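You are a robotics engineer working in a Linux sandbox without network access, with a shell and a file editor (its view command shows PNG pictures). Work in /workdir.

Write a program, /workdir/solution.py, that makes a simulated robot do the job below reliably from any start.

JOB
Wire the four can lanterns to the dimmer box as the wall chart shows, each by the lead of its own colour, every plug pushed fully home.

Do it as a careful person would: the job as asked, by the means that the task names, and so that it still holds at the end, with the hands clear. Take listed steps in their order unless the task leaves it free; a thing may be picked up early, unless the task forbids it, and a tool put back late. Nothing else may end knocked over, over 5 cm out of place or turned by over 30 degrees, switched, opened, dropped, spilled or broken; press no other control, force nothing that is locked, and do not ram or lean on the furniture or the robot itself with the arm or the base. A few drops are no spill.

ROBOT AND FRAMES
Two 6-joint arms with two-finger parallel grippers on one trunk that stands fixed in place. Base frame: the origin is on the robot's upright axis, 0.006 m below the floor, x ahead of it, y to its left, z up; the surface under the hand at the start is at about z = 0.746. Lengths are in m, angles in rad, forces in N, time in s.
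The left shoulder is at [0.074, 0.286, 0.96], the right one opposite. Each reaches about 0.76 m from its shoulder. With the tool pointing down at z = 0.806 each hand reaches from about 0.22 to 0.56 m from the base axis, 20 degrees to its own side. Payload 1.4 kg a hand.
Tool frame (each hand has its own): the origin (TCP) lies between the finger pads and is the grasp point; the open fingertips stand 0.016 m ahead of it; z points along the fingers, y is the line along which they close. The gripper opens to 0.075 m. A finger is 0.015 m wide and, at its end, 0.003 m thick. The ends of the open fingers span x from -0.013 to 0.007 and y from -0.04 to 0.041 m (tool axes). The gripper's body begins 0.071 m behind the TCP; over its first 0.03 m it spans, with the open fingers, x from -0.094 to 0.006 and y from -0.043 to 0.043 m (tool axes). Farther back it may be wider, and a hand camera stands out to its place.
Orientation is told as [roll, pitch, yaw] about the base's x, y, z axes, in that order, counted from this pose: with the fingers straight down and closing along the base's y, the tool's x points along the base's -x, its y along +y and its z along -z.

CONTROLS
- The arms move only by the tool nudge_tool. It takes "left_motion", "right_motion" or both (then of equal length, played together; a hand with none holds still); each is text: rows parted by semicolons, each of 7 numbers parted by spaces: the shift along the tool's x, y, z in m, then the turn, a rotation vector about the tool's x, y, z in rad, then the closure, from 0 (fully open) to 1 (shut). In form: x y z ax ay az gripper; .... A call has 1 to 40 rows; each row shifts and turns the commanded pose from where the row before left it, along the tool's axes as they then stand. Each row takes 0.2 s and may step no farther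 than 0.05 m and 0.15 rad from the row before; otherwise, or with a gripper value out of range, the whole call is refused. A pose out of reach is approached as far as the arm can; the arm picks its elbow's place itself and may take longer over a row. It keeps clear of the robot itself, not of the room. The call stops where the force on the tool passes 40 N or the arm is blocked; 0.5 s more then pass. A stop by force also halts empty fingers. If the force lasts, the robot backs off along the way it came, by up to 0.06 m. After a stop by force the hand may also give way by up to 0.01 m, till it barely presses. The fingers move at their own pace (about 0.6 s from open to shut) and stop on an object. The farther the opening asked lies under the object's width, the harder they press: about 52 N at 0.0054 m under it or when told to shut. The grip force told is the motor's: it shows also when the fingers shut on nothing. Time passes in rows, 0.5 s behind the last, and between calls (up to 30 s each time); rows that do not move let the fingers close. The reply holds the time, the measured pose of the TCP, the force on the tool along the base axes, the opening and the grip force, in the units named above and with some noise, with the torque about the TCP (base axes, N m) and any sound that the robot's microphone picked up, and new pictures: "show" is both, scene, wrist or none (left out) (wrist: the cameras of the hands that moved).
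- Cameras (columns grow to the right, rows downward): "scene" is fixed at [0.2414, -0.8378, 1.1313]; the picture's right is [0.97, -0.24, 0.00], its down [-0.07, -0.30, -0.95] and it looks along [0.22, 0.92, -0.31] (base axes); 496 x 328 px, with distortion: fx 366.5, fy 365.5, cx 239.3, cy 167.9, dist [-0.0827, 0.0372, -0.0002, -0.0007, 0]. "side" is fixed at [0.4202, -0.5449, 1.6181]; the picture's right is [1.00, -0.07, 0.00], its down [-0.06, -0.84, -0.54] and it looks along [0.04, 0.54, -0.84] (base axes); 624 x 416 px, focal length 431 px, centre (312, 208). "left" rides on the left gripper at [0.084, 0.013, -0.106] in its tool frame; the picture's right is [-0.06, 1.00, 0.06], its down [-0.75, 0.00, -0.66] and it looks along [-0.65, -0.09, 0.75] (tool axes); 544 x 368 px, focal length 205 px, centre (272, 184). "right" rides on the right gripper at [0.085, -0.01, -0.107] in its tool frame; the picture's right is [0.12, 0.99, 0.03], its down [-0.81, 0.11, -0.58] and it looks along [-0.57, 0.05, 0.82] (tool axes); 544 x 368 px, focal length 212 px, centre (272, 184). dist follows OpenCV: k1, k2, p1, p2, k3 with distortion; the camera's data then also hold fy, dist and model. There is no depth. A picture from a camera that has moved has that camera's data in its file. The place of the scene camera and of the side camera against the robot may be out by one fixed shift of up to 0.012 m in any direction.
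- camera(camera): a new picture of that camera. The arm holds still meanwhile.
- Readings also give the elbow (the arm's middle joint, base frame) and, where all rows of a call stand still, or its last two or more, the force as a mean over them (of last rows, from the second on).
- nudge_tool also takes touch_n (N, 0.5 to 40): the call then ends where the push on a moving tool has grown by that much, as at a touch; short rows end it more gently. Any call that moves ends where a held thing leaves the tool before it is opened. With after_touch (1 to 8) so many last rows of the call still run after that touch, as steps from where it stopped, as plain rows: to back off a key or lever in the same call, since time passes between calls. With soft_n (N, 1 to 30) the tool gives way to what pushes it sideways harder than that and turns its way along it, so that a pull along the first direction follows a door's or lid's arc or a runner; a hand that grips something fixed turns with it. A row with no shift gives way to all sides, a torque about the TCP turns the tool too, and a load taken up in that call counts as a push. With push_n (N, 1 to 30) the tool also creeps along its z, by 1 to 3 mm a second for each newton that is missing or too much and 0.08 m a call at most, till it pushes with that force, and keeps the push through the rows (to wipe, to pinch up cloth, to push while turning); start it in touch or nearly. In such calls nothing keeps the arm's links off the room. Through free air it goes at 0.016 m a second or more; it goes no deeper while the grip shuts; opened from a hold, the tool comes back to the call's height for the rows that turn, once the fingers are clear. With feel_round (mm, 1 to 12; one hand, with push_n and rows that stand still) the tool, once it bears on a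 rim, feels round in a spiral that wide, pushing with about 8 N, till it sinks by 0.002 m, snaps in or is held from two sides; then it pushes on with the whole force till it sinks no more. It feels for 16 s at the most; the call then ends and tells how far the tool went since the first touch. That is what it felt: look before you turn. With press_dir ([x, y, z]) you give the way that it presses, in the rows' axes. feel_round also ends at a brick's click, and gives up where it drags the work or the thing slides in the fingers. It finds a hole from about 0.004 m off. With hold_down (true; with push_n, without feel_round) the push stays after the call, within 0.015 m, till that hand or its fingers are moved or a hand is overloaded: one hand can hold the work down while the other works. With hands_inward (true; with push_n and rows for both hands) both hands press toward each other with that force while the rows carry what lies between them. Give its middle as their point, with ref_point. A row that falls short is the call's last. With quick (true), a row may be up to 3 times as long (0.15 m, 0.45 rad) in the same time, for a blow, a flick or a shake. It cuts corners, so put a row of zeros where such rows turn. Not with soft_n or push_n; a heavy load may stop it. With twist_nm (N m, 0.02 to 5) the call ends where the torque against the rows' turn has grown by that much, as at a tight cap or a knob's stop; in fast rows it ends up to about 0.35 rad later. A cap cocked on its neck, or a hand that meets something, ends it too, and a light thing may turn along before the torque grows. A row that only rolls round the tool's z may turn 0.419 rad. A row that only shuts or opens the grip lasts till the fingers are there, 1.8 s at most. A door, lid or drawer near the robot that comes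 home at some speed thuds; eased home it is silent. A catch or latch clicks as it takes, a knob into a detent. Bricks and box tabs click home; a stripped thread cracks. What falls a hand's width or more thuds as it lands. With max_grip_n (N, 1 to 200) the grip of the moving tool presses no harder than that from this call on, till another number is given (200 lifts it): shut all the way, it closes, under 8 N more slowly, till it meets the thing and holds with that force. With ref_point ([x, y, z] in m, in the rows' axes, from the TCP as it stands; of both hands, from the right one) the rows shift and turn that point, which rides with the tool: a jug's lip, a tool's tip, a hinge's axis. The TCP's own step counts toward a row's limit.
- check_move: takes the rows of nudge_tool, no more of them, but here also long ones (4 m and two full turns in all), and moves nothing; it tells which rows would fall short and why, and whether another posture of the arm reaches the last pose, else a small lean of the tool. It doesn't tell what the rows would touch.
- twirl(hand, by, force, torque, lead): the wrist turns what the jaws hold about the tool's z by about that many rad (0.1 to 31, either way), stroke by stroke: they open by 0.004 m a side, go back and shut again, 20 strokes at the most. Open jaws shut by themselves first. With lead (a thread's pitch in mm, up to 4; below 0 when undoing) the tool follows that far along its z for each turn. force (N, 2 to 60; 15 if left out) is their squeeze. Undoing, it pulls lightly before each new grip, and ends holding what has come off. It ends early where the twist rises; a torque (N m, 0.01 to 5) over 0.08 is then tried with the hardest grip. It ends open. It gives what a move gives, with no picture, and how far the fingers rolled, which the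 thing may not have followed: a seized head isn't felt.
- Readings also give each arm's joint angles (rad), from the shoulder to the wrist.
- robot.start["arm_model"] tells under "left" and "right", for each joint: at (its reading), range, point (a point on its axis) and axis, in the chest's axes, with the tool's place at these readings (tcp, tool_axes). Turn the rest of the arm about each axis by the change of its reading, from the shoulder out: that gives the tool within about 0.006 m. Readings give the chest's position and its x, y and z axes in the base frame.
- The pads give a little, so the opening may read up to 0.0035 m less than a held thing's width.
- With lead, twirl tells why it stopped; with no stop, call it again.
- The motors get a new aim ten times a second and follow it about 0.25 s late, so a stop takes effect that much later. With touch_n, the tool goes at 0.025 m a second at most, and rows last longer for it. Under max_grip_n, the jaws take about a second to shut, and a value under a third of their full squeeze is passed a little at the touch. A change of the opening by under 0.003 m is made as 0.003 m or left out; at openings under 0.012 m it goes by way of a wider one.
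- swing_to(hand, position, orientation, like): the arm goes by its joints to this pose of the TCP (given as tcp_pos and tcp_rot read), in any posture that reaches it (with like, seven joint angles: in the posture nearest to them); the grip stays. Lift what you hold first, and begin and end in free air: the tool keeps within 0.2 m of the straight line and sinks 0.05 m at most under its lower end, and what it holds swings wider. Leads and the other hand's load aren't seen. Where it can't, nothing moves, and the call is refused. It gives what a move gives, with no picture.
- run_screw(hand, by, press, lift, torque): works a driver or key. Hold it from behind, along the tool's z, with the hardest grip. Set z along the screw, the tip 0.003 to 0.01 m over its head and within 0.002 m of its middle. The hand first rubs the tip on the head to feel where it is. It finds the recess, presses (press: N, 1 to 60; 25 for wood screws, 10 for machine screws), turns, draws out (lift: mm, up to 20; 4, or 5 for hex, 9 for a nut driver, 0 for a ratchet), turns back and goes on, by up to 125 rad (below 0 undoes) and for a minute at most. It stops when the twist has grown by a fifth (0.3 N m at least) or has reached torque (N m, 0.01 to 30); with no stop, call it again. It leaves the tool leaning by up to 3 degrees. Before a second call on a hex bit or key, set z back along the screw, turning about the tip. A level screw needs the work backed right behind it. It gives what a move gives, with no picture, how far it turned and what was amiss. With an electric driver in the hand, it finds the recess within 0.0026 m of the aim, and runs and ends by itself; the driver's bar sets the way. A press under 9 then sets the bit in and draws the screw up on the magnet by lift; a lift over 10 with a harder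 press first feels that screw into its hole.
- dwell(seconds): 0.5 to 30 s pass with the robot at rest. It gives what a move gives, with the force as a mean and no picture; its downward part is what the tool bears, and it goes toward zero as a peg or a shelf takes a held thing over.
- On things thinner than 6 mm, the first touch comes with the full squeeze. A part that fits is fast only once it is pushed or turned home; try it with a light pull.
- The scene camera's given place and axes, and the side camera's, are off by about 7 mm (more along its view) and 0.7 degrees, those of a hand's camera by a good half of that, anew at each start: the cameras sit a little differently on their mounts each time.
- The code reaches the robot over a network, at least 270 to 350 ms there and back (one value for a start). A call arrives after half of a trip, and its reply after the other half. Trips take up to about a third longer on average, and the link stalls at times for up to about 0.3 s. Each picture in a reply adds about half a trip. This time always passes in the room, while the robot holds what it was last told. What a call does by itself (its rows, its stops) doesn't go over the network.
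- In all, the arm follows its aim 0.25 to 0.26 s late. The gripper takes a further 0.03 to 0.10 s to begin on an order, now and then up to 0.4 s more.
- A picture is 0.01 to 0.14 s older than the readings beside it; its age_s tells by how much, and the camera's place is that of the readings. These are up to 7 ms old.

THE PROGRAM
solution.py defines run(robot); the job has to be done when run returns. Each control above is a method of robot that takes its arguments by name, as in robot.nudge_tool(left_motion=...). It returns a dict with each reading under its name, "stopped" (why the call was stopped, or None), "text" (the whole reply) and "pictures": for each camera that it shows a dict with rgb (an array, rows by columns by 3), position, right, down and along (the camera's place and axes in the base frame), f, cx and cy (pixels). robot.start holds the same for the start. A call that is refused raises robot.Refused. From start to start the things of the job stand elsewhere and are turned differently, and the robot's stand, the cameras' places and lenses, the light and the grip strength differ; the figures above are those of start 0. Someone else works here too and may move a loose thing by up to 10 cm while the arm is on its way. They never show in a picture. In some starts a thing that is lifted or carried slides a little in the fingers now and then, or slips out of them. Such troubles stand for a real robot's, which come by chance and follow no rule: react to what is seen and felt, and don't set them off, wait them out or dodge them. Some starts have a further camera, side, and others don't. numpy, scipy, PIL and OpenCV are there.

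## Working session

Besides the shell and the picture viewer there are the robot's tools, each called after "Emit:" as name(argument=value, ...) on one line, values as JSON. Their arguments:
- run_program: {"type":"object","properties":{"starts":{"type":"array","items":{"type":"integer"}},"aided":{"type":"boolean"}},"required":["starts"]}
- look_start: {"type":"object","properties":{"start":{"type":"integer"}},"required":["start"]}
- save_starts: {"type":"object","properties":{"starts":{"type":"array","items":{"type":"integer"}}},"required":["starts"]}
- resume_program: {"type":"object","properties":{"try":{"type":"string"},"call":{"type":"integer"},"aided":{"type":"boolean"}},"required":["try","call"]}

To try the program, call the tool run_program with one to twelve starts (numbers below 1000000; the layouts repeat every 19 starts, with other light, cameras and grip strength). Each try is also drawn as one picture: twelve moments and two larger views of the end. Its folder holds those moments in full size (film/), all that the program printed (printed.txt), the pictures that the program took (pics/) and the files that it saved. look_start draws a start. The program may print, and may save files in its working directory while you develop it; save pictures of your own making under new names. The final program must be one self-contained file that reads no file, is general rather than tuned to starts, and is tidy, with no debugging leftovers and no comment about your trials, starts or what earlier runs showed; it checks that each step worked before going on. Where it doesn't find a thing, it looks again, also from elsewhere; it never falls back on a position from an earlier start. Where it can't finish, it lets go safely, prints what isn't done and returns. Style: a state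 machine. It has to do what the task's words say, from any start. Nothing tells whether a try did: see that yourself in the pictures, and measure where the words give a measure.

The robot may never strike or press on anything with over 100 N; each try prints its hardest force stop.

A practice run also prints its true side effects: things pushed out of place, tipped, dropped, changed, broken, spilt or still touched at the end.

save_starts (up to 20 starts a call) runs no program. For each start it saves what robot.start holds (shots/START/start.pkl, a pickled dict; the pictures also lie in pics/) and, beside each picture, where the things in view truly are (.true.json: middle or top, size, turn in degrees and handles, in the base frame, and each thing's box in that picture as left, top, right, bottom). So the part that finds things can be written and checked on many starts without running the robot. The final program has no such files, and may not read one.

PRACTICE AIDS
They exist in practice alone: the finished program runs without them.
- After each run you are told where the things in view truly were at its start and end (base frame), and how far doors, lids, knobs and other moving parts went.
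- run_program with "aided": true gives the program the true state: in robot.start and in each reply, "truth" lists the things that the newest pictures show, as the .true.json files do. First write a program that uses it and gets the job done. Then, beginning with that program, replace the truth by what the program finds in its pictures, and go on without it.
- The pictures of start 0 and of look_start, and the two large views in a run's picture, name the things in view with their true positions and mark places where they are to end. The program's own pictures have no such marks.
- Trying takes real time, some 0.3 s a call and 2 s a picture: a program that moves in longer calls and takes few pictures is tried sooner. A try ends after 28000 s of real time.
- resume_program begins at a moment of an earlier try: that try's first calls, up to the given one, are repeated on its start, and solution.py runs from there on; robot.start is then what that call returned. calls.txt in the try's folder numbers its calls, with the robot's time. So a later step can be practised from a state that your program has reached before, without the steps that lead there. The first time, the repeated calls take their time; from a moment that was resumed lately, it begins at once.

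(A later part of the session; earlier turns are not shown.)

```bash
cd /workdir && cat src/p7_machine.py
```

```text
# ---------------------------------------------------------------- the state machine

# Where the right hand looks from (place, heading, lean); the left hand mirrors them.
REST = ((0.3, -0.43, 0.98), 0.35, 0.15)
OVERVIEWS = (((0.25, -0.21, 0.96), 0, -0.12), ((0.47, -0.24, 0.98), 1.2, 0.2), REST)
MORE_VIEWS = (((0.45, -0.36, 1.04), 0, 0.3), ((0.45, -0.14, 1.04), 0.1, 0.35), ((0.35, -0.13, 0.9), 0.1, 0.6))
SURVEY_VIEWS = (*MORE_VIEWS[:2], ((0.42, -0.16, 1.0), 0, 0.85), MORE_VIEWS[2], ((0.27, -0.17, 0.97), 0, 0), REST,
                ((0.33, -0.45, 0.92), 0.5, 0.45))
CHART_VIEWS = (((0.44, -0.1, 1.09), 0.05, 1.05), ((0.42, -0.25, 1.07), 0.1, 0.85), ((0.47, -0.05, 1.13), 0.2, 1.25))

# The push on a plug, onward and downward; the downward part keeps the socket's holder from sliding away.
PUSHES = np.array([(3, 2), (4.5, 3.5), (6, 7.5), (9, 12), (11, 15), (14, 18), (17, 21), (20, 21), (23, 19), (26, 16)])
ASIDE = 0.003  # how much farther to one side the pin feels for a hole that it has missed
LAG = 0.015  # how far a lead may hold the hand back before it counts as snagged
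SHORT, LOOSE = 0.0035, 0.012  # from what gap on a plug is not home, and not in its socket at all
MOST_ERRANDS, MOST_SETBACKS = 45, 25


class State(Enum):
    SURVEY = auto()
    READ_CHART = auto()
    LOOK = auto()
    CHOOSE = auto()
    LIFT_LANTERN = auto()
    PICK = auto()
    REGRIP = auto()
    LINE_UP = auto()
    FIND_HOLE = auto()
    PUSH_HOME = auto()
    BACK_OFF = auto()
    LAY = auto()
    LOWER = auto()
    LET_GO = auto()
    RECOVER = auto()
    FINISH = auto()


class Wiring:
    """The job. Each state is the method of its name, which checks its step and gives the next state."""

    def __init__(self, robot):
        self.robot, self.scene = robot, Scene(table=0.741)
        self.planner = Planner(self.scene)
        self.arms = {hand: Arm(robot, hand, self.scene) for hand in HANDS}
        self.errand = self.mouth = self.failed = None
        self.gripped = None  # the pose of what is held, in the tool's axes, as it was taken
        self.slides = []  # how far the pictures since have shown it to be from there
        self.snags = Counter()
        self.setbacks = self.errands = self.fruitless = self.misses = self.aside = 0

    def run(self):
        state = State.SURVEY
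        while state:
            try:
                state = getattr(self, state.name.lower())()
            except (Setback, self.robot.Refused) as setback:
                print(f"{state.name}: {setback}")
                self.failed, self.setbacks = state, self.setbacks + 1
                state = State.RECOVER if self.setbacks < MOST_SETBACKS + 5 else State.FINISH

    # -- moving and looking

    @property
    def arm(self):
        return self.arms[self.errand.hand]

    def view(self, arm):
        other = next(one for one in self.arms.values() if one is not arm)
        hulls = arm_hulls(other.hand, other.q, other.opening, self.scene.mounts[other.hand])
        picture = self.robot.camera(camera=arm.hand)["pictures"][arm.hand]
        return self.scene.set_camera(View(picture, arm.hand, arm.readings, arm.opening, hulls))

    def glance(self):
        """A view from the working hand, in which everything must still stand where it stood."""
        scene, errand, view = self.scene, self.errand, self.view(self.arm)
        holder = scene.holder(errand.socket) if errand.socket and self.gripped is not None else None
        if scene.update([view], (errand.thing, holder)):
            raise Setback("something has been moved")
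        return view

    def felt(self, view, pose):
        """A pose seen in the newest view, as the arm's own readings would have it."""
        return self.arm.tool @ np.linalg.inv(view.tool) @ pose

    def travel(self, arm, pose):
        """Brings an empty hand to a pose by a free way."""
        arm.follow(self.planner.route(arm.hand, arm.q, arm.solve(pose), arm.opening, self.scene.obstacles()), 0.04)

    def viewpoint(self, hand, spot):
        (x, y, z), heading, lean = spot
        return tool_pose((x, -SIDE[hand] * y, z), -SIDE[hand] * heading, lean)

    def in_turn(self):
        """The arms, the one that is more in the other's way first."""
        return sorted(self.arms.values(), key=lambda arm: SIDE[arm.hand] * place_of(arm.tool)[1])

    def tour(self, spots):
        """Each hand in turn takes a picture from each spot and goes back to rest."""
        views = []
        for arm in self.in_turn():
            for spot in spots:
                self.travel(arm, self.viewpoint(arm.hand, spot))
                views.append(self.view(arm))
            self.rest(arm)
        return views

    def rest(self, arm):
        pose = self.viewpoint(arm.hand, REST)
        if length(place_of(pose - arm.tool)) > 0.03:
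            self.travel(arm, pose)

    # -- holding

    @property
    def held(self):
        """The pose of what is held, in the tool's axes."""
        rise, pitch = np.median(self.slides[-3:] or [(0, 0)], 0)
        return self.gripped @ shift(rise * Z) @ turn("y", pitch)

    @property
    def holding(self):
        least, most = self.errand.thing.WIDTHS
        return least < self.arm.opening < most

    def check_hold(self, view=None):
        thing = self.errand.thing
        if not self.holding:
            raise Setback(f"the {thing} is not in the hand")
        if view:
            slide = self.scene.held_plug(view, thing.colour, self.gripped)
            if slide is None:
                raise Setback(f"the {thing} is not held well")
            self.slides.append(slide)

    def close_in(self, pose):
        """Opens the hand, brings it to this pose near the errand's thing, and tells where that is."""
        scene, thing = self.scene, self.errand.thing
        self.arm.set_fingers(self.errand.opening)
        self.travel(self.arm, pose)
        view = self.glance()
        if isinstance(thing, Plug):
            thing.expect(NEARBY)
            seen, sought = agreement(scene.refine([view], [*scene.standing, thing], (0.008, 0.004, 0.002)), thing)
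            if seen < max(6, 0.4 * sought):
                raise Setback(f"the {thing} is not where it was")
        return self.felt(view, thing.pose)

    def grasp(self, pose, sink):
        """Brings the fingers down astride a plug or a lead, again if they land off it, and shuts them."""
        arm, errand = self.arm, self.errand
        target = shift(-sink * Z) @ pose @ errand.grip
        for _ in range(4):
            arm.move(shift(0.021 * Z) @ target, target, stride=0.01)
            off = errand.grip @ np.linalg.inv(arm.tool) @ pose
            if (abs(place_of(off) - 0.0007 * X) < (0.004, errand.opening / 2 - 0.005, 0.0065)).all():
                break
            target = shift(0.7 * pose[:3, :2] @ place_of(off)[:2]) @ target
        else:
            raise Setback(f"the fingers do not get astride the {errand.thing}")
        self.shut(np.linalg.inv(errand.grip) @ shift(place_of(off) * X) @ turn("y", rotation_of(off)[1]))

    def shut(self, gripped):
        self.gripped, self.slides = gripped, []
        self.arm.set_fingers(0, self.errand.thing.SQUEEZE)
        self.check_hold()

    def carry(self, pose):
        """Brings what is held to a pose by a free way. A lead that has snagged or lies under the box gets a tug."""
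        scene, arm, thing = self.scene, self.arm, self.errand.thing
        floor, tether, lag = 0, None, None
        if not isinstance(thing, Lantern):
            lead = scene.lead_from(thing)
            tugs = self.snags[thing.colour] + 2 * (scene.box.distance(lead).min() < 0.004)
            floor, tether, lag = 0.025, lead[-1], LAG * min(1 + tugs, 4)
        route = self.planner.route(arm.hand, arm.q, arm.solve(pose), arm.opening, scene.obstacles(thing),
                                   apply(self.held, thing.footprint()), floor, tether)
        self.snags[thing.colour] += 1
        arm.follow(route, 0.025, lag)
        self.snags[thing.colour] -= 1
        self.check_hold()

    # -- plugging

    @property
    def tip(self):
        return apply(self.held, Plug.TIP * self.scene.scale * X)

    def reached(self):
        """Where the held plug's tip is, in the axes of the socket's mouth."""
        return apply(np.linalg.inv(self.mouth) @ self.arm.tool, self.tip)

    def in_hole(self):
        ahead, aside, above = self.reached()
        return above < 0.012 and np.hypot(aside, min(0, above)) < 0.006 + max(0, ahead - 0.006)

    def plug_at(self, ahead, above=0.0, twist=0.0):
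        """The tool's pose that brings the held plug's tip so far ahead of and above the socket's mouth."""
        plug = plug_before(self.mouth, self.scene.scale, ahead, above, self.errand.roll + twist)
        return plug @ np.linalg.inv(self.held)

    def twist(self, before, after):
        """Rolls the plug to and fro where it is, while the push on it goes from one value to another."""
        ahead, *off = self.reached()
        poses = shift(self.mouth[:3, 1:3] @ off) @ self.plug_at(ahead, 0, TWIST * np.sin(np.arange(19) * np.pi / 3))
        pushes = before + np.outer(np.arange(1, 20).clip(0, 4) / 4, after - before)
        self.arm.press(poses, self.tip, pushes @ [self.mouth[:3, 0], -Z])

    # -- the states

    def survey(self):
        scene = self.scene
        firsts = {hand: View(self.robot.start["pictures"][hand], hand, arm.readings, arm.opening, [])
                  for hand, arm in self.arms.items() if hand not in scene.mounts}
        scene.mounts.update({hand: first.mount for hand, first in firsts.items()})
        for arm in self.in_turn() if firsts else ():
            arm.reset_aim()
            self.rest(arm)
            scene.mounts[arm.hand] = true_mount([firsts[arm.hand], self.view(arm)])
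            arm.set_fingers(0)
        if not scene.survey(self.tour(SURVEY_VIEWS)):
            raise Setback("the lanterns and the box were not all found")
        return State.LOOK if scene.chart else State.READ_CHART

    def read_chart(self):
        votes = np.zeros((4, 4))
        for spot in CHART_VIEWS:
            votes += sum(chart_votes(view, self.scene.table) for view in self.tour([spot]))
            (second, _), (first, order) = sorted((votes[range(4), order].sum(), order)
                                                 for order in itertools.permutations(range(4)))[-2:]
            if first > second + 0.3:
                self.scene.chart = {colour: place + 1 for colour, place in zip(COLOURS, order)}
                print("The chart shows these outlets:", self.scene.chart)
                return State.LOOK
        raise Setback("the chart could not be read")

    def look(self):
        scene, views = self.scene, []
        for spots in (OVERVIEWS, MORE_VIEWS):
            views += self.tour(spots)
            moved, gaps = scene.update(views, scene.standing), scene.gaps(views)
            scene.spot_plugs(views)
            doubt = moved or self.fruitless or max(gaps.values(), default=0) > SHORT
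            if len(scene.plugs) == len(scene.pending) and not doubt:
                break
        scene.shallow = {socket: gap for socket, gap in gaps.items() if SHORT < gap <= LOOSE}
        for socket in (socket for socket, gap in gaps.items() if gap > LOOSE):
            del scene.seated[socket]
            scene.spot_plugs(views)
        scene.refine(views, scene.standing + scene.plugs, (0.005, 0.003))
        scene.trace_leads(views)
        for arm in self.arms.values():
            arm.reset_aim()
        return State.CHOOSE

    def choose(self):
        scene = self.scene
        if not (scene.pending or scene.shallow) or self.errands >= MOST_ERRANDS or self.setbacks >= MOST_SETBACKS:
            return State.FINISH
        self.errand = self.planner.next_errand()
        if not self.errand:
            self.fruitless += 1
            return State.LOOK if self.fruitless < 3 else State.FINISH
        self.errands += 1
        self.fruitless = self.misses = self.aside = 0
        if isinstance(self.errand.thing, Lantern):
            return State.LIFT_LANTERN
        return State.REGRIP if self.errand.socket in scene.seated else State.PICK

    def lift_lantern(self):
        arm, lantern, grip = self.arm, self.errand.thing, self.errand.grip
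        self.planner.failures[lantern.colour] += 0.5
        pose = self.close_in(lantern.pose @ grip @ CAN_APPROACH)
        arm.move(pose @ grip @ shift(-0.05 * Z), pose @ grip)
        self.shut(np.linalg.inv(grip))
        self.gripped = np.linalg.inv(arm.tool) @ pose
        arm.bear(Lantern.WEIGHT)
        arm.move(shift(LIFT * Z) @ pose @ np.linalg.inv(self.held), stride=0.01)
        self.check_hold()
        return State.LAY

    def pick(self):
        arm, errand, thing = self.arm, self.errand, self.errand.thing
        attempt = thing.whereabouts, arm.hand
        self.planner.failures[attempt] += 0.5
        pose = self.close_in(shift(HOVER * Z) @ thing.pose @ errand.skew @ errand.grip)
        self.grasp(level(place_of(pose), heading_of(pose)) @ errand.skew, sink=0.004)
        arm.move(shift(HOVER * Z) @ arm.tool, stride=0.02)
        self.check_hold(self.view(arm) if errand.socket else None)
        if not errand.socket:
            return State.LAY
        cost, roll = self.planner.entry(errand.socket, arm.hand, np.linalg.inv(self.held), thing)
        if np.isfinite(cost):
            errand.roll = roll
        elif length(rotation_of(self.held @ errand.grip)) > 0.15:
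            raise Setback(f"the {thing} sits too awry in the hand")
        self.planner.failures[attempt] -= 0.5
        return State.LINE_UP

    def regrip(self):
        scene, errand, socket = self.scene, self.errand, self.errand.socket
        self.planner.failures[socket, errand.hand] += 0.5
        pose = self.close_in(shift(HOVER * Z) @ errand.thing.pose @ errand.grip @ shift(-0.02 * Z))
        self.mouth = pose @ np.linalg.inv(errand.thing.pose) @ scene.socket_pose(socket)
        self.grasp(level(place_of(pose), heading_of(self.mouth)) @ turn("x", errand.roll), sink=0)
        return State.PUSH_HOME

    def line_up(self):
        scene, arm, socket = self.scene, self.arm, self.errand.socket
        self.planner.failures[socket, arm.hand] += 0.15
        self.mouth, off = scene.socket_pose(socket), np.zeros(3)
        for move, stop in zip((self.carry, arm.move, arm.move), APPROACH):
            move(self.plug_at(*stop))
            view = self.glance()
            self.check_hold(view)
            off = scene.socket_seen(view, socket, off)
            self.mouth = self.felt(view, shift(off) @ scene.socket_pose(socket)) @ shift(self.aside * Y)
        return State.FIND_HOLE

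    def find_hole(self):
        """Draws the pin down the socket's face, swaying it lightly, so that it catches in the hole."""
        sway = np.append(np.resize([2.3, 2.3, -2.3, -2.3], 23), 0)
        self.arm.snapped = False
        self.arm.move(self.plug_at(0.002, 0.007))
        self.arm.press(self.plug_at(0, np.linspace(0.007, -0.011, len(sway))), self.tip,
                       PUSHES[0, 0] * self.mouth[:3, 0] + np.outer(sway, self.mouth[:3, 1]))
        if self.in_hole():
            self.twist(*PUSHES[:2])
        return State.PUSH_HOME if self.in_hole() else State.BACK_OFF

    def push_home(self):
        """Pushes ever harder till the plug snaps in, and once more so that it is fully home."""
        scene, arm, socket = self.scene, self.arm, self.errand.socket
        scene.seated[socket] = self.errand.roll + np.pi / 4 * (arm.opening > Plug.ON_EDGE)
        for before, after in itertools.pairwise(PUSHES[1:]):
            snapped = arm.snapped
            self.twist(before, after)
            if snapped:
                break
            view = self.view(arm)
            scene.misplaced([view], [scene.holder(socket)])
            self.mouth = self.felt(view, scene.socket_pose(socket))
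            if not (arm.snapped or self.in_hole()):
                del scene.seated[socket]
                return State.BACK_OFF
        arm.snapped = False
        return State.LET_GO

    def back_off(self):
        arm = self.arm
        arm.bear(0)
        ahead, *off = self.reached()
        poses = self.plug_at(ahead - np.arange(1, 7) * 0.004, 0, np.resize([TWIST, -TWIST, 0], 6))
        arm.move(*shift(self.mouth[:3, 1:3] @ off) @ poses)
        self.misses, self.aside = self.misses + 1, -ASIDE * np.sign(self.aside or off[0])
        if self.misses == 3:
            raise Setback(f"the {self.errand.thing} does not find its socket")
        return State.LINE_UP

    def lay(self):
        thing = self.errand.thing
        pose = self.errand.goal @ np.linalg.inv(self.held)
        self.carry(shift((LIFT if isinstance(thing, Lantern) else HOVER) * Z) @ pose)
        self.arm.move(shift(-0.005 * Z) @ pose, stride=0.01)
        return State.LET_GO

    def lower(self):
        """Brings what is held straight down as far as there is room."""
        scene, arm, thing = self.scene, self.arm, self.errand.thing
        drop = place_of(arm.tool @ self.held)[2] - scene.table - thing.rest + 0.004
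        q = inverse(arm.hand, raised(np.linspace(0, -drop, 30), arm.tool)[:, 0])
        room = self.planner.room(arm.hand, q, arm.opening, scene.obstacles(thing), apply(self.held, thing.footprint()))
        arm.follow(q[np.minimum.accumulate(room) >= min(room[0], 0)], 0.015)
        return State.LET_GO

    def let_go(self):
        scene, arm, thing = self.scene, self.arm, self.errand.thing
        holding = self.holding
        arm.bear(0)
        pose, self.gripped = arm.tool @ self.held, None
        if holding:
            thing.pose = level((*place_of(pose)[:2], scene.table + thing.rest), heading_of(pose))
        scene.plugs = [plug for plug in scene.plugs if plug is not thing]
        if isinstance(thing, Lantern):
            arm.set_fingers(WIDEST)
            arm.move(arm.tool @ CAN_APPROACH)
        else:
            arm.set_fingers(RELEASE)
            arm.move(shift(0.02 * Z) @ arm.tool @ shift(-0.015 * Z))
        return State.LOOK

    def recover(self):
        """Frees the hand: a plug is left in its socket, all else is laid where it can be taken again."""
        scene, errand = self.scene, self.errand
        for arm in (arm for arm in self.arms.values() if not arm.weight):
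            arm.reset_aim()
        if self.gripped is None:
            return State.FINISH if self.setbacks >= MOST_SETBACKS else State.LOOK if scene.chart else State.SURVEY
        if errand.socket in scene.seated or self.failed == State.LOWER or self.arm.opening < Piece.WIDTHS[0]:
            return State.LET_GO
        if self.failed in (State.PICK, State.LAY) or not self.holding or not errand.socket:
            return State.LOWER
        scene.leads[errand.thing.colour] = scene.drape(errand.thing, self.arm.tool @ self.held)
        source, errand.thing.pose = errand.thing.pose, self.arm.tool @ self.held
        berth = self.planner.carrying([errand], *self.planner.berths(errand.thing))
        self.errand = berth or replace(errand, goal=source, socket=None)
        return State.LAY

    def finish(self):
        for arm in self.in_turn():
            try:
                arm.set_fingers(max(RELEASE, min(arm.opening + 0.015, WIDEST)))
                self.rest(arm)
            except (Setback, self.robot.Refused) as setback:
                print(f"The {arm.hand} hand is not clear: {setback}")
        for socket in (*self.scene.pending, *self.scene.shallow):
            print(f"Not done: the {socket.colour} lead is not home in the {'box' if socket.on_box else 'lantern'}.")
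        if not (self.scene.pending or self.scene.shallow):
            print("All four lanterns are wired.")


def run(robot):
    Wiring(robot).run()
```

```bash
cd /workdir && cat src/p5_arm.py src/p6_planner.py
```

```text
# ---------------------------------------------------------------- the arms

STIFFNESS = np.array([80, 80, 80, 13, 10, 10.0])  # N m a rad
SAG = np.array([0, 2, 3.6, 1.8, 0, 0]) / 1000  # by how much each joint sinks under its aim
FRICTION = np.array([5.5, 1, 1, 9, 11.3, 10.5]) / 1000  # by how much each joint trails its aim
REACH_FRICTION = np.array([0, 58, 50, 83, 0, 0]) / 1000  # and how much more for each m that it holds the hand out
LEVERS = np.array([0.5, 0.4, 0.4, 0.25, 0.25, 0.25])  # about how far the hand moves for a rad of each joint
WIDEST = 0.075


def between(start, goal, stride):
    """Evenly spaced joint angles from after the start up to the goal."""
    return np.linspace(start, goal, 2 + int(length((goal - start) * LEVERS) / stride))[1:]


def yielding(hand, q, force, point=(0, 0, 0)):
    """By how much the aim must lie beyond the joints for a point in the tool's axes to press with a force."""
    slopes = jacobian(hand, q, apply(forward(hand, q), point))[..., :3]
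    return np.einsum("...jk,...k->...j", slopes, force) / STIFFNESS


class Arm:
    """Drives one arm by its true joint angles, allowing for its soft joints and their friction."""

    def __init__(self, robot, hand, scene):
        self.robot, self.hand, self.scene = robot, hand, scene
        self.closure, self.squeeze, self.weight, self.snapped = 0.0, 200, 0.0, False
        self.take(robot.start)
        self.command = self.readings

    def take(self, reply):
        pose = shift(reply[f"{self.hand}_tcp_pos"])
        pose[:3, :3] = Rotation.from_euler("xyz", reply[f"{self.hand}_tcp_rot"]).as_matrix()
        self.readings = inverse(self.hand, pose @ FINGERS_DOWN)
        if np.isnan(self.readings).any():
            self.readings = np.delete(reply[f"{self.hand}_joint angles"], 2)
        self.opening = reply[f"{self.hand}_width"]
        self.force = np.array(reply[f"{self.hand}_wrist_force"])
        self.snapped |= "snap" in str(reply.get("heard"))

    @property
    def q(self):
        return self.readings + self.scene.offsets[self.hand]

    @property
    def aim(self):
        return self.command + self.scene.offsets[self.hand]

    @property
    def tool(self):
        return forward(self.hand, self.q)

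    def reset_aim(self):
        """Gives the arm an absolute aim, so that the rows after it start from a known pose."""
        pose = forward(self.hand, self.readings)
        angles = Rotation.from_matrix((pose @ FINGERS_DOWN)[:3, :3]).as_euler("xyz")
        try:
            reply = self.robot.swing_to(hand=self.hand, position=place_of(pose).tolist(), orientation=angles.tolist())
        except self.robot.Refused:
            return
        self.command = self.readings
        self.take(reply)

    def drive(self, aims):
        """Leads the aim through these joint angles, a row for each, and lets the arm come to rest."""
        path = [self.command]
        for command in np.clip(aims - self.scene.offsets[self.hand], JOINT_LOW + 0.004, JOINT_HIGH - 0.004):
            step = np.linalg.inv(forward(self.hand, path[-1])) @ forward(self.hand, command)
            rows = 1 + int(max(length(place_of(step)) / 0.046, length(rotation_of(step)) / 0.14))
            path.extend(np.linspace(path[-1], command, rows + 1)[1:])
        poses = forward(self.hand, np.array(path + path[-1:]))
        rows = [" ".join(f"{value:.6f}" for value in (*place_of(step), *rotation_of(step), self.closure))
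                for step in np.linalg.inv(poses[:-1]) @ poses[1:]]
        self.command = path[-1]
        for first in range(0, len(rows), 40):
            motion = {f"{self.hand}_motion": ";".join(rows[first:first + 40])}
            reply = self.robot.nudge_tool(**motion, show="none", max_grip_n=self.squeeze)
            self.take(reply)
            if reply["stopped"] or "out of reach" in reply["text"]:
                self.command = self.readings
                raise Setback(f"the {self.hand} arm stopped: {reply['stopped'] or 'it could not go that far'}")

    def ease_into(self, aims):
        self.drive([*between(self.aim, aims[0], 0.012), *aims[1:]])

    def load(self, q):
        """By how much the aim must lie beyond the joints to hold up the arm and what it carries."""
        return yielding(self.hand, q, self.weight * Z) - SAG

    def friction(self, q):
        tool, pivots, _ = chain(self.hand, q)
        reach = length((apply(tool, (-0.044, 0, -0.12)) - pivots)[:, :2])
        return FRICTION + REACH_FRICTION * reach + 0.15 * abs(yielding(self.hand, q, self.weight * Z))

    def bear(self, weight):
        """Takes up this weight where the hand is, and lets off any other push."""
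        self.weight = weight
        self.ease_into([self.q + self.load(self.q)])

    def follow(self, waypoints, stride, lag=None):
        """Moves through the waypoints, slowing at the end. It gives up where the hand is held back by over the lag."""
        path = np.vstack([self.q] + [between(a, b, stride) for a, b in itertools.pairwise([self.q, *waypoints])])
        if length((path[-1] - path[-2]) * LEVERS) > 0.008:
            path = np.vstack([path[:-1], path[-1] + np.outer((0.3, 0), path[-2] - path[-1])])
        aims, ways = [], ((self.aim - self.q - self.load(self.q)) / self.friction(self.q)).clip(-1, 1)
        for before, q in itertools.pairwise(path):
            ways = np.where(abs(q - before) > 0.002 / len(path), np.sign(q - before), ways)
            aims.append(q + self.load(q) + ways * self.friction(q))
        for rows in np.array_split(np.arange(len(aims)), 1 + len(aims) // 5 if lag else 1):
            self.drive(np.array(aims)[rows])
            if lag and length(place_of(self.tool - forward(self.hand, path[rows[-1] + 1]))) > lag:
                raise Setback(f"something holds the {self.hand} hand back")

    def solve(self, pose):
        q = inverse(self.hand, pose)
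        if slack_of(q - self.scene.offsets[self.hand]).min() < -0.08:
            raise Setback(f"the {self.hand} arm does not reach that far")
        return q

    def move(self, *poses, stride=0.015):
        self.follow(self.solve(np.array(poses)), stride)

    def press(self, poses, point, forces):
        """Goes through the poses, a row for each, while a point in the tool's axes presses with these forces."""
        q = self.solve(poses)
        ways = (np.diff(q, axis=0, prepend=q[:1]) * len(q) / 0.02).clip(-1, 1)
        self.ease_into(q - SAG + yielding(self.hand, q, forces, point) + 0.75 * ways * self.friction(q[0]))

    def set_fingers(self, opening, squeeze=200):
        self.closure, self.squeeze = 1 - opening / WIDEST, squeeze
        self.drive([self.aim])
# ---------------------------------------------------------------- free ways for the arms


class Router:
    """Finds ways for the arms that touch nothing."""

    def __init__(self, scene):
        self.scene = scene

    def slack(self, hand, q):
        return slack_of(q - self.scene.offsets[hand])

    def room(self, hand, q, opening, things, load=None, floor=-1.0):
        """How far the arm and its load keep from the things, a floor, the trunk and the other arm's rest."""
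        room = 2 * (self.slack(hand, q) - 0.035)
        reached = room > 0
        if reached.any():
            q = q[reached]
            *hulls, forearm = arm_hulls(hand, q, opening, self.scene.mounts[hand])
            tool, read = forward(hand, q), forward(hand, q - self.scene.offsets[hand])
            points = np.concatenate(hulls + ([] if load is None else [apply(tool, load)]), 1)
            x, y, z = np.moveaxis(apply(read @ np.linalg.inv(tool), points), -1, 0)
            stand = corner_distance(x - 0.165, z - np.where(abs(y) < 0.19, 0.9, 1.0))
            gaps = [2 * stand, SIDE[hand] * y + 0.29, points[..., 2] - self.scene.table - floor]
            points = np.concatenate([points, forearm], 1)
            low, high = points.min((0, 1)) - 0.14, points.max((0, 1)) + 0.14
            gaps += [one.distance(points) for one in things if ((low < one.place) & (one.place < high))[:2].all()]
            room[reached] = np.min([room[reached], *(gap.min(1) for gap in gaps)], 0)
        return room

    def ways_out(self, hand, q, room, wanted):
        """Joint angles in free air that a short, straight move reaches."""
        pose = forward(hand, q)
        backs = [0 * X] + [far * way for far in (0.04, 0.1, 0.17) for way in (unit(np.cross(Z, pose[:3, 1])), -X)]
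        shifts = [back + up * Z for back in backs for up in (0, 0.025, 0.06, 0.11, 0.16, 0.22)]
        ends = inverse(hand, shift(shifts + [-0.04 * Z, 0.04 * X, 0.04 * X + 0.06 * Z]) @ pose)
        least = min(room(q[None], floor=-0.02)[0] - 0.001, wanted - 0.008)
        return [end for end in ends[room(ends) > wanted] if room(between(q, end, 0.01), floor=-0.02).min() > least]

    def route(self, hand, start, goal, opening, things, load=None, floor=0.025, tether=None):
        """Waypoints to the goal: out of the start, across, and in. A load stays low and near its tether."""
        def room(q, floor=floor):
            return self.room(hand, q, opening, things, load, floor)

        def cost(waypoints):
            path = np.array([start, *waypoints, goal])
            places = place_of(forward(hand, path))
            strain = 0 if tether is None else (length(places - tether) - 0.4).clip(0).sum()
            return (length(np.diff(path, axis=0) * LEVERS).sum() + 20 * strain
                    + (load is not None) * 3 * places[:, 2].max())

        places = np.array(list(itertools.product((0.32, 0.42), np.arange(-0.3, 0.31, 0.15), (0.08, 0.24))))
        headings = np.arctan2(places[:, 1] - 0.3 * SIDE[hand], places[:, 0])
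        vias, rooms = inverse(hand, tool_pose(places + self.scene.table * Z, headings, 0.7)), {}
        for wanted in (0.016, 0.008, 0.002):
            outs, ins = (self.ways_out(hand, q, room, wanted) for q in (start, goal))
            routes = [*itertools.product(outs, ins), *itertools.product(outs[::3], vias[room(vias) > wanted], ins[::3])]
            for waypoints in sorted(routes, key=cost):
                for a, b in itertools.pairwise(waypoints):
                    leg = a.tobytes() + b.tobytes()
                    if leg not in rooms:
                        rooms[leg] = room(between(a, b, 0.015)).min()
                    if rooms[leg] < wanted - 0.002:
                        break
                else:
                    return [*waypoints, goal]
        raise Setback(f"there is no free way for the {hand} arm")


# ---------------------------------------------------------------- planning

PLUG_LEANS = np.array([0.78, 0.7, 0.86])  # leans at which the gripper clears the cans and its camera the table
# How the fingers may come down on a thing: their opening, and how far they are swivelled and tilted against it.
SQUARE = [(0.032, 0, 0), (0.021, 0, 0), (0.021, 0, 0.3), (0.021, 0, -0.3)]
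ASKEW = [(0.034, swivel, 0) for swivel in (0.25, -0.25, 0.42, -0.42)]
ROLLS = np.array([0, 0.25, -0.25, 0.5, -0.5, 0.75, -0.75])
APPROACH = ((-0.03, 0.048), (-0.016, 0.02), (-0.005, 0.007))  # the pin's tip ahead of and above the socket's mouth
TWIST = 0.15
HOVER = 0.055  # how high the hand stays over what it takes or lays
RELEASE = 0.022  # the opening at which it lets a plug go
LIFT = 0.035  # how high it lifts a lantern
CAN_APPROACH = shift(-0.075 * Z)
LEAD_SPAN = 0.355  # how far a lead reaches between its bends behind the two plugs


@dataclass
class Errand:
    """Taking a thing with a grip, the tool's pose in the thing's axes, and bringing it to a goal or a socket."""
    hand: str
    thing: Thing
    grip: np.ndarray
    opening: float
    cost: float
    goal: np.ndarray = None
    socket: Socket = None
    roll: float = 0.0
    skew: np.ndarray = None  # how the shutting fingers turn the thing


def cheapest(errands):
    return min((one for one in errands if one and np.isfinite(one.cost)), key=lambda one: one.cost, default=None)


def dearer(errand, by, **changes):
    return errand and replace(errand, cost=errand.cost + by, **changes)


def crowding(room, wanted):
    """A cost that grows as the room shrinks below what is wanted."""
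    return np.clip(1 - room / wanted, 0, None) ** 2


def raised(heights, poses):
    return shift(np.outer(heights, Z))[:, None] @ poses


def plug_grip(lean, heading=0.0):
    return tool_pose(-0.003 * X, heading, lean) @ shift(-0.012 * Z)


def plug_before(mouth, scale, ahead, above=0.0, roll=0.0):
    """The pose of a plug whose tip is so far ahead of and above a socket's mouth."""
    lift, advance = np.multiply.outer(above, Z), np.multiply.outer(ahead - Plug.TIP * scale, X)
    return shift(lift) @ mouth @ turn("x", roll) @ shift(advance)


class Planner(Router):
    """Chooses what to do next."""

    ANY_GRIPS = plug_grip(np.array([0.5, 0.2, 0.78, -0.1, -0.35])[:, None], np.array([0, np.pi])).reshape(-1, 4, 4)

    def __init__(self, scene):
        super().__init__(scene)
        self.failures, self.lanes, self.hindrances, self.spans = Counter(), {}, {}, {}
        self.used = None  # two corners of the part of the table that was in use at first

    def next_errand(self):
        feet = np.vstack([apply(one.pose, one.footprint()) for one in self.scene.obstacles()])
        self.used = self.used or (feet.min(0), feet.max(0))
        return self.rearranging() or cheapest(map(self.pressing, self.scene.shallow)) or self.forwarding()

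    def delay(self, end):
        """How well a loose end can wait: short leads come first, those that are begun, and ends before the box."""
        scene = self.scene
        before_box = crowding(length(end.place - apply(scene.box.pose, -0.1 * X)), 0.25)
        return 2 * scene.span(end.colour) - 0.6 * (len(scene.sockets_for(end)) == 1) - 1.5 * before_box

    def forwarding(self):
        """The cheapest errand that brings a loose end to its socket, or to where it can be taken for that."""
        scene, best = self.scene, None
        for way, ends, extra in ((self.plugging, scene.plugs, 0), (self.staging, scene.plugs, 1.0),
                                 (self.dragging, scene.loose_ends(), 1.8)):
            for end in sorted(ends, key=self.delay):
                if not best or best.cost > self.delay(end) + 1.3 * extra:
                    best = cheapest([best, dearer(way(end), self.delay(end) + extra)])
        return best

    # -- plugs

    def lead_room(self, colour, poses, opening):
        """How far the other leads keep from where the fingers close."""
        x, y, _ = np.moveaxis(abs(apply(np.linalg.inv(poses), self.scene.other_leads(colour))), -1, 0)
        return corner_distance(x - 0.013, y - opening / 2).min(-1)

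    def grasps(self, thing, grips, angles):
        """The ways in which a hand can take a plug or a lead from the table with one of these grips."""
        found = []
        for hand, (opening, swivel, tilt) in itertools.product(HANDS, angles):
            skew = turn("z", swivel) @ turn("x", tilt)
            free = self.lead_room(thing.colour, thing.pose @ turn("z", swivel), opening)
            if free < -0.002:
                continue
            q = inverse(hand, raised((0, 0.025, HOVER), thing.pose @ skew @ grips))
            room = self.room(hand, q, opening, self.scene.obstacles(thing)).min(0)
            cost = (crowding(room, 0.008) + 0.4 * crowding(self.slack(hand, q).min(0), 0.2) + crowding(free, 0.008)
                    + 0.1 * (opening < 0.03) + 2.5 * swivel ** 2 + abs(tilt) + self.failures[thing.whereabouts, hand])
            found += [Errand(hand, thing, grips[i], opening, cost[i] + 0.03 * i, skew=skew)
                      for i in np.flatnonzero(room > 0.002)]
        return sorted(found, key=lambda errand: errand.cost)

    def entering(self, mouth, hand, grip):
        """For each roll, the joint angles with which this grip brings a plug home, and how awkward they are."""
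        stops = [(*stop, 0) for stop in APPROACH] + [(-0.002, 0.03, 0), (Plug.PIN, 0, TWIST), (Plug.PIN, 0, -TWIST)]
        q = inverse(hand, np.array([plug_before(mouth, self.scene.scale, ahead, above, ROLLS + twist) @ grip
                                    for ahead, above, twist in stops]))
        pushing = q[-2:] + yielding(hand, q[-2:], 16 * (mouth[:3, 0] - Z), apply(np.linalg.inv(grip), Plug.TIP * X))
        cost = 0.5 * crowding(self.slack(hand, q).min(0), 0.4) + 0.6 * ROLLS ** 2
        return q, np.where(self.slack(hand, pushing).min(0) > 0.03, cost, np.inf)

    def entry(self, socket, hand, grip, plug=None):
        """The cost of bringing a plug home with this grip, and the best roll for it."""
        q, cost = self.entering(self.scene.socket_pose(socket), hand, grip)
        room = self.room(hand, q, RELEASE, self.scene.obstacles(socket, plug), floor=0).min(0)
        cost = np.where(room > 0.003, cost + crowding(room, 0.012), np.inf)
        return cost.min() + self.failures[socket, hand], ROLLS[cost.argmin()]

    def drawback(self, plug, socket):
        """The cost of using this plug for this socket: passing its other end, or laying its lead over loose plugs."""
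        scene, lead = self.scene, self.scene.lead_from(plug)
        onward = place_of(scene.socket_pose(socket._replace(on_box=not socket.on_box)) - scene.socket_pose(socket))
        crossed = len(scene.sockets_for(plug)) == 2 and (lead[-1] - lead[0]) @ onward < 0
        home = scene.plug_in(socket)
        curve = np.vstack([home.place, scene.drape(plug, home.pose)])
        gaps = [length((curve - one.place)[:, :2]).min() for one in scene.plugs if one.colour != plug.colour]
        return 1.5 * crossed + 3.5 * crowding(np.array(gaps), 0.07).sum()

    def plugging(self, plug):
        """The errand that takes this plug straight to one of its sockets."""
        grasps = self.grasps(plug, plug_grip(PLUG_LEANS), SQUARE + ASKEW)
        grasps, errands = {(one.hand, one.grip.tobytes()): one for one in grasps[::-1]}.values(), []
        for socket in self.scene.sockets_for(plug):
            extra = self.drawback(plug, socket) + length(plug.place - place_of(self.scene.socket_pose(socket)))
            for errand in grasps:
                cost, roll = self.entry(socket, errand.hand, errand.grip, plug)
                errands.append(dearer(errand, cost + extra, socket=socket, roll=roll))
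        return cheapest(errands)

    def pressing(self, socket):
        """The errand that takes a plug that sits short of home, to push it on."""
        errands = []
        for hand, grip in itertools.product(HANDS, plug_grip(PLUG_LEANS)):
            cost, roll = self.entry(socket, hand, grip)
            plug = self.scene.plug_in(socket)
            plug.pose = plug.known @ turn("x", roll) @ shift(-self.scene.shallow[socket] * X)
            errands.append(Errand(hand, plug, grip, RELEASE, cost, socket=socket, roll=roll))
        return cheapest(one for one in errands if self.failures[socket, one.hand] < 1.5)

    def table_places(self):
        height = self.scene.table + Plug.REST
        return np.array(list(itertools.product(np.arange(0.24, 0.52, 0.02), np.arange(-0.44, 0.45, 0.02), [height])))

    def prospects(self, end):
        """For each hand, the least cost of bringing a loose end home once it is in that hand."""
        return [min(min(self.entry(socket, hand, grip, end)[0] for grip in plug_grip(PLUG_LEANS))
                    + self.drawback(end, socket) for socket in self.scene.sockets_for(end)) for hand in HANDS]

    def onward(self, end, poses, prospects):
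        """The cost of taking a plug to one of its sockets if it lay at about one of these poses."""
        best = np.inf
        for hand, prospect in zip(HANDS, prospects):
            q = inverse(hand, poses @ plug_grip(PLUG_LEANS[0]))
            room = self.room(hand, q, 0.032, self.scene.obstacles(end))
            cost = prospect + crowding(room, 0.04) + 0.7 * crowding(self.slack(hand, q), 0.6)
            best = np.minimum(best, np.where(room > 0.006, cost, np.inf))
        return best + 1.5 * crowding(self.lead_room(end.colour, poses, 0.032), 0.025)

    def berths(self, plug):
        """Poses on the table in which the springy lead would let this plug lie, and their costs."""
        lead, places = self.scene.lead_from(plug), self.table_places()
        root, behind = (lead[:int(far / LEAD_STEP)][-1] for far in (0.13, 0.19))
        chord, tangent = ((way[..., :2] @ (1, 1j)) for way in (places - root, root - behind + 0.001 * plug.pose[:3, 0]))
        bend = np.angle(chord / tangent)
        goals = level(places, np.angle(chord) + 0.4 * bend)
        strain = (8 * (length(plug.place - root) - abs(chord)).clip(0) + 0.3 * bend ** 2
                  + 10 * (length(places - lead[-1]) - self.reach(plug.colour)).clip(0))
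        far = length(places - plug.place)
        onward = self.onward(plug, goals @ turn("z", -0.3 * bend), self.prospects(plug))
        return goals, far + crowding(far, 0.04) + strain + onward

    def reach(self, colour):
        """How far a plug can be taken from the other end of its lead."""
        return 0.6 if sum(plug.colour == colour for plug in self.scene.plugs) == 2 else 0.39 * self.scene.scale

    def carrying(self, grasps, goals, costs):
        """The cheapest errand that takes a thing by one of these grasps to one of these goals."""
        order, best = np.argsort(costs)[:np.isfinite(costs).sum()], None
        for first, errand in itertools.product(range(0, min(len(order), 300), 50), grasps):
            some = order[first:first + 50]
            if not best or best.cost > errand.cost + costs[some[0]]:
                q = inverse(errand.hand, raised((0, HOVER), goals[some] @ errand.grip))
                free = some[self.room(errand.hand, q, 0.032, self.scene.obstacles(errand.thing)).min(0) > 0.012]
                best = cheapest([best, *(dearer(errand, costs[i], goal=goals[i], socket=None) for i in free[:1])])
        return best

    def staging(self, plug):
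        """The errand that lays a plug where a hand can take it for one of its sockets."""
        grasps = self.grasps(plug, self.ANY_GRIPS, SQUARE + ASKEW[2:])
        return self.carrying(grasps, *self.berths(plug)) if grasps else None

    def dragging(self, end):
        """The errand that takes a lead near a loose end and draws that end, tail first, into the open."""
        scene, places, prospects, best = self.scene, self.table_places(), self.prospects(end), None
        handy = isinstance(end, Plug) and any(one.cost < 0.9 for one in self.grasps(end, self.ANY_GRIPS, SQUARE))
        if np.isinf(prospects).all() or handy and self.staging(end):
            return None
        pull = places - end.place
        goals = level(places, np.arctan2(-pull[:, 1], -pull[:, 0]))
        for piece, along in scene.pieces(end):
            if best and best.cost < 6 * along:
                break
            grasps = [one for one in self.grasps(piece, self.ANY_GRIPS, SQUARE[:2]) if one.cost < 1.2]
            if grasps:
                trail = along + Plug.TAIL
                costs = (6 * along + 10 * (piece.place[2] - scene.table) + 3 * abs(length(pull) - trail - 0.08)
                         + 0.5 * self.onward(end, goals @ shift(trail * X), prospects).clip(0, 4)
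                         + 0.3 * wrap(heading_of(goals) - piece.heading) ** 2
                         + 20 * (length(places - scene.lead_from(end)[-1]) + trail - self.reach(end.colour)).clip(0))
                best = cheapest([best, self.carrying(grasps, goals, np.where(length(pull) > trail + 0.04, costs, np.inf))])
        return best

    # -- lanterns

    def lane(self, mouth):
        """For each hand and roll, the points that the arm takes up before a socket, and how awkward that is."""
        if mouth.tobytes() not in self.lanes:
            points, costs, scene = [], [], self.scene
            plugs = [scene.plug_in(one) for one in SOCKETS if one.on_box and (scene.socket_pose(one) != mouth).any()]
            for hand in HANDS:
                q, cost = self.entering(mouth, hand, plug_grip(PLUG_LEANS[0]))
                q = q[[0, -2, -1]].swapaxes(0, 1)
                hulls = arm_hulls(hand, np.nan_to_num(q), RELEASE, scene.mounts[hand])
                points.append(np.concatenate(hulls, 2).reshape(len(ROLLS), -1, 3))
                room = np.minimum(self.room(hand, q, RELEASE, []) - 0.02, self.room(hand, q, RELEASE, plugs) - 0.004)
                costs.append(np.where(room.min(1) > 0, cost, np.inf))
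            usable = np.isfinite(np.concatenate(costs))
            self.lanes[mouth.tobytes()] = np.float32(np.concatenate(points)[usable]), np.concatenate(costs)[usable]
        return self.lanes[mouth.tobytes()]

    def blockage(self, mouth, things):
        points, costs = self.lane(mouth)
        for thing in things:
            key = mouth.tobytes() + thing.pose.tobytes()
            if key not in self.hindrances:
                room = thing.distance(points).min(1) if length(thing.place - place_of(mouth)) < 0.3 else 1.0
                self.hindrances[key] = np.where(room > 0.006, 2 * crowding(room, 0.02), 4.5 - 10 * room)
            costs = costs + self.hindrances[key]
        return costs.min(initial=8)

    def trouble(self, scene):
        """How badly the things stand: sockets that no hand gets at, leads that are too short or pinned down."""
        blocked = sum(self.blockage(scene.socket_pose(socket), set(scene.standing) - {scene.holder(socket)})
                      for socket in scene.pending if socket.on_box or socket.colour in scene.lanterns)
        short = sum(60 * max(0, scene.span(colour) - self.spans[colour]) for colour in scene.lanterns)
        leads = scene.other_leads(None)
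        return blocked + short + 2.5 * sum(one.distance(leads).min() < -0.006 for one in scene.lanterns.values())

    def stands(self, lantern):
        """Free poses for a lantern within the part of the table that is in use, and their costs, cheapest first."""
        scene = self.scene
        steps = np.array([0, 0.015, 0.03, 0.045, 0.07, 0.1, 0.13, 0.16, 0.19, 0.22, 0.26, 0.3])
        moves = np.array(list(itertools.product(*[np.union1d(steps, -steps)] * 2, np.arange(-4, 5) * 0.42)))
        far, turned = length(moves[:, :2]), abs(moves[:, 2])
        poses = level(lantern.place * (1, 1, 0) + moves * (1, 1, 0) + scene.table * Z, lantern.heading + moves[:, 2])
        feet = apply(poses, lantern.footprint())
        free = ((feet > self.used[0] - (0, 0.02, 1)) & (feet < self.used[1] + (0.005, 0.02, 1))).all((1, 2))
        for other in scene.obstacles(lantern):
            free &= other.distance(feet).min(1) > 0.018
        leads = scene.other_leads(None)
        lying = leads[(leads[:, 2] < scene.table + 0.015) | (lantern.distance(leads) > 0.06)]
        free &= abs(apply(np.linalg.inv(poses), lying)[..., :2]).max(2).min(1) > Lantern.BASE[0] * scene.scale + 0.011
        costs = 0.8 + 4 * far + 0.3 * turned + 0.4 * ((far > 0.046) | (turned > 0.45)) + self.failures[lantern.colour]
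        return sorted(zip(costs[free], poses[free]), key=lambda one: one[0])

    def lifting(self, lantern, goal):
        """The errand that takes a lantern round its can, just under the rim, and sets it on a goal."""
        grips = tool_pose((Lantern.HEIGHT * lantern.scale - 0.025) * Z, np.radians(np.arange(-180, 180, 15))[:, None],
                          np.array([0.8, 0.55, 1.0, 1.15])).reshape(-1, 4, 4)
        poses = np.array([pose for end in (lantern.pose, goal)
                          for pose in (end @ grips @ CAN_APPROACH, *raised((0, LIFT), end @ grips))])
        errands = []
        for hand in HANDS:
            q = inverse(hand, poses)
            room = self.room(hand, q, WIDEST, self.scene.obstacles(lantern)).min(0)
            slack = self.slack(hand, np.vstack([q, q + yielding(hand, q, Lantern.WEIGHT * Z)])).min(0)
            cost = np.where((room > 0.008) & (slack > 0.05), crowding(room, 0.03) + crowding(slack, 0.6), np.inf)
            cost += 0.3 * abs(np.arccos(-grips[:, 2, 2]) - 0.8)
            errands.append(Errand(hand, lantern, grips[cost.argmin()], WIDEST, 0.4 * cost.min(), goal))
        return cheapest(errands)

    def rearranging(self):
        """The errand that sets a lantern aside, if that takes more trouble away than it makes."""
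        scene, best = self.scene, None
        self.lanes, self.hindrances = {}, {}
        self.spans = {colour: max(LEAD_SPAN * scene.scale, 0 if scene.sockets_for(lantern) else scene.span(colour))
                      for colour, lantern in scene.lanterns.items()}
        least = self.trouble(scene)
        for colour, lantern in scene.lanterns.items():
            rest = self.trouble(scene.with_lantern(colour, None))
            for cost, pose in self.stands(lantern) if rest + 0.8 < least else ():
                if rest + cost > least:
                    break
                cost += self.trouble(scene.with_lantern(colour, pose))
                errand = dearer(self.lifting(lantern, pose), cost) if cost < least else None
                if errand and errand.cost < least:
                    best, least = errand, errand.cost
        return best
```

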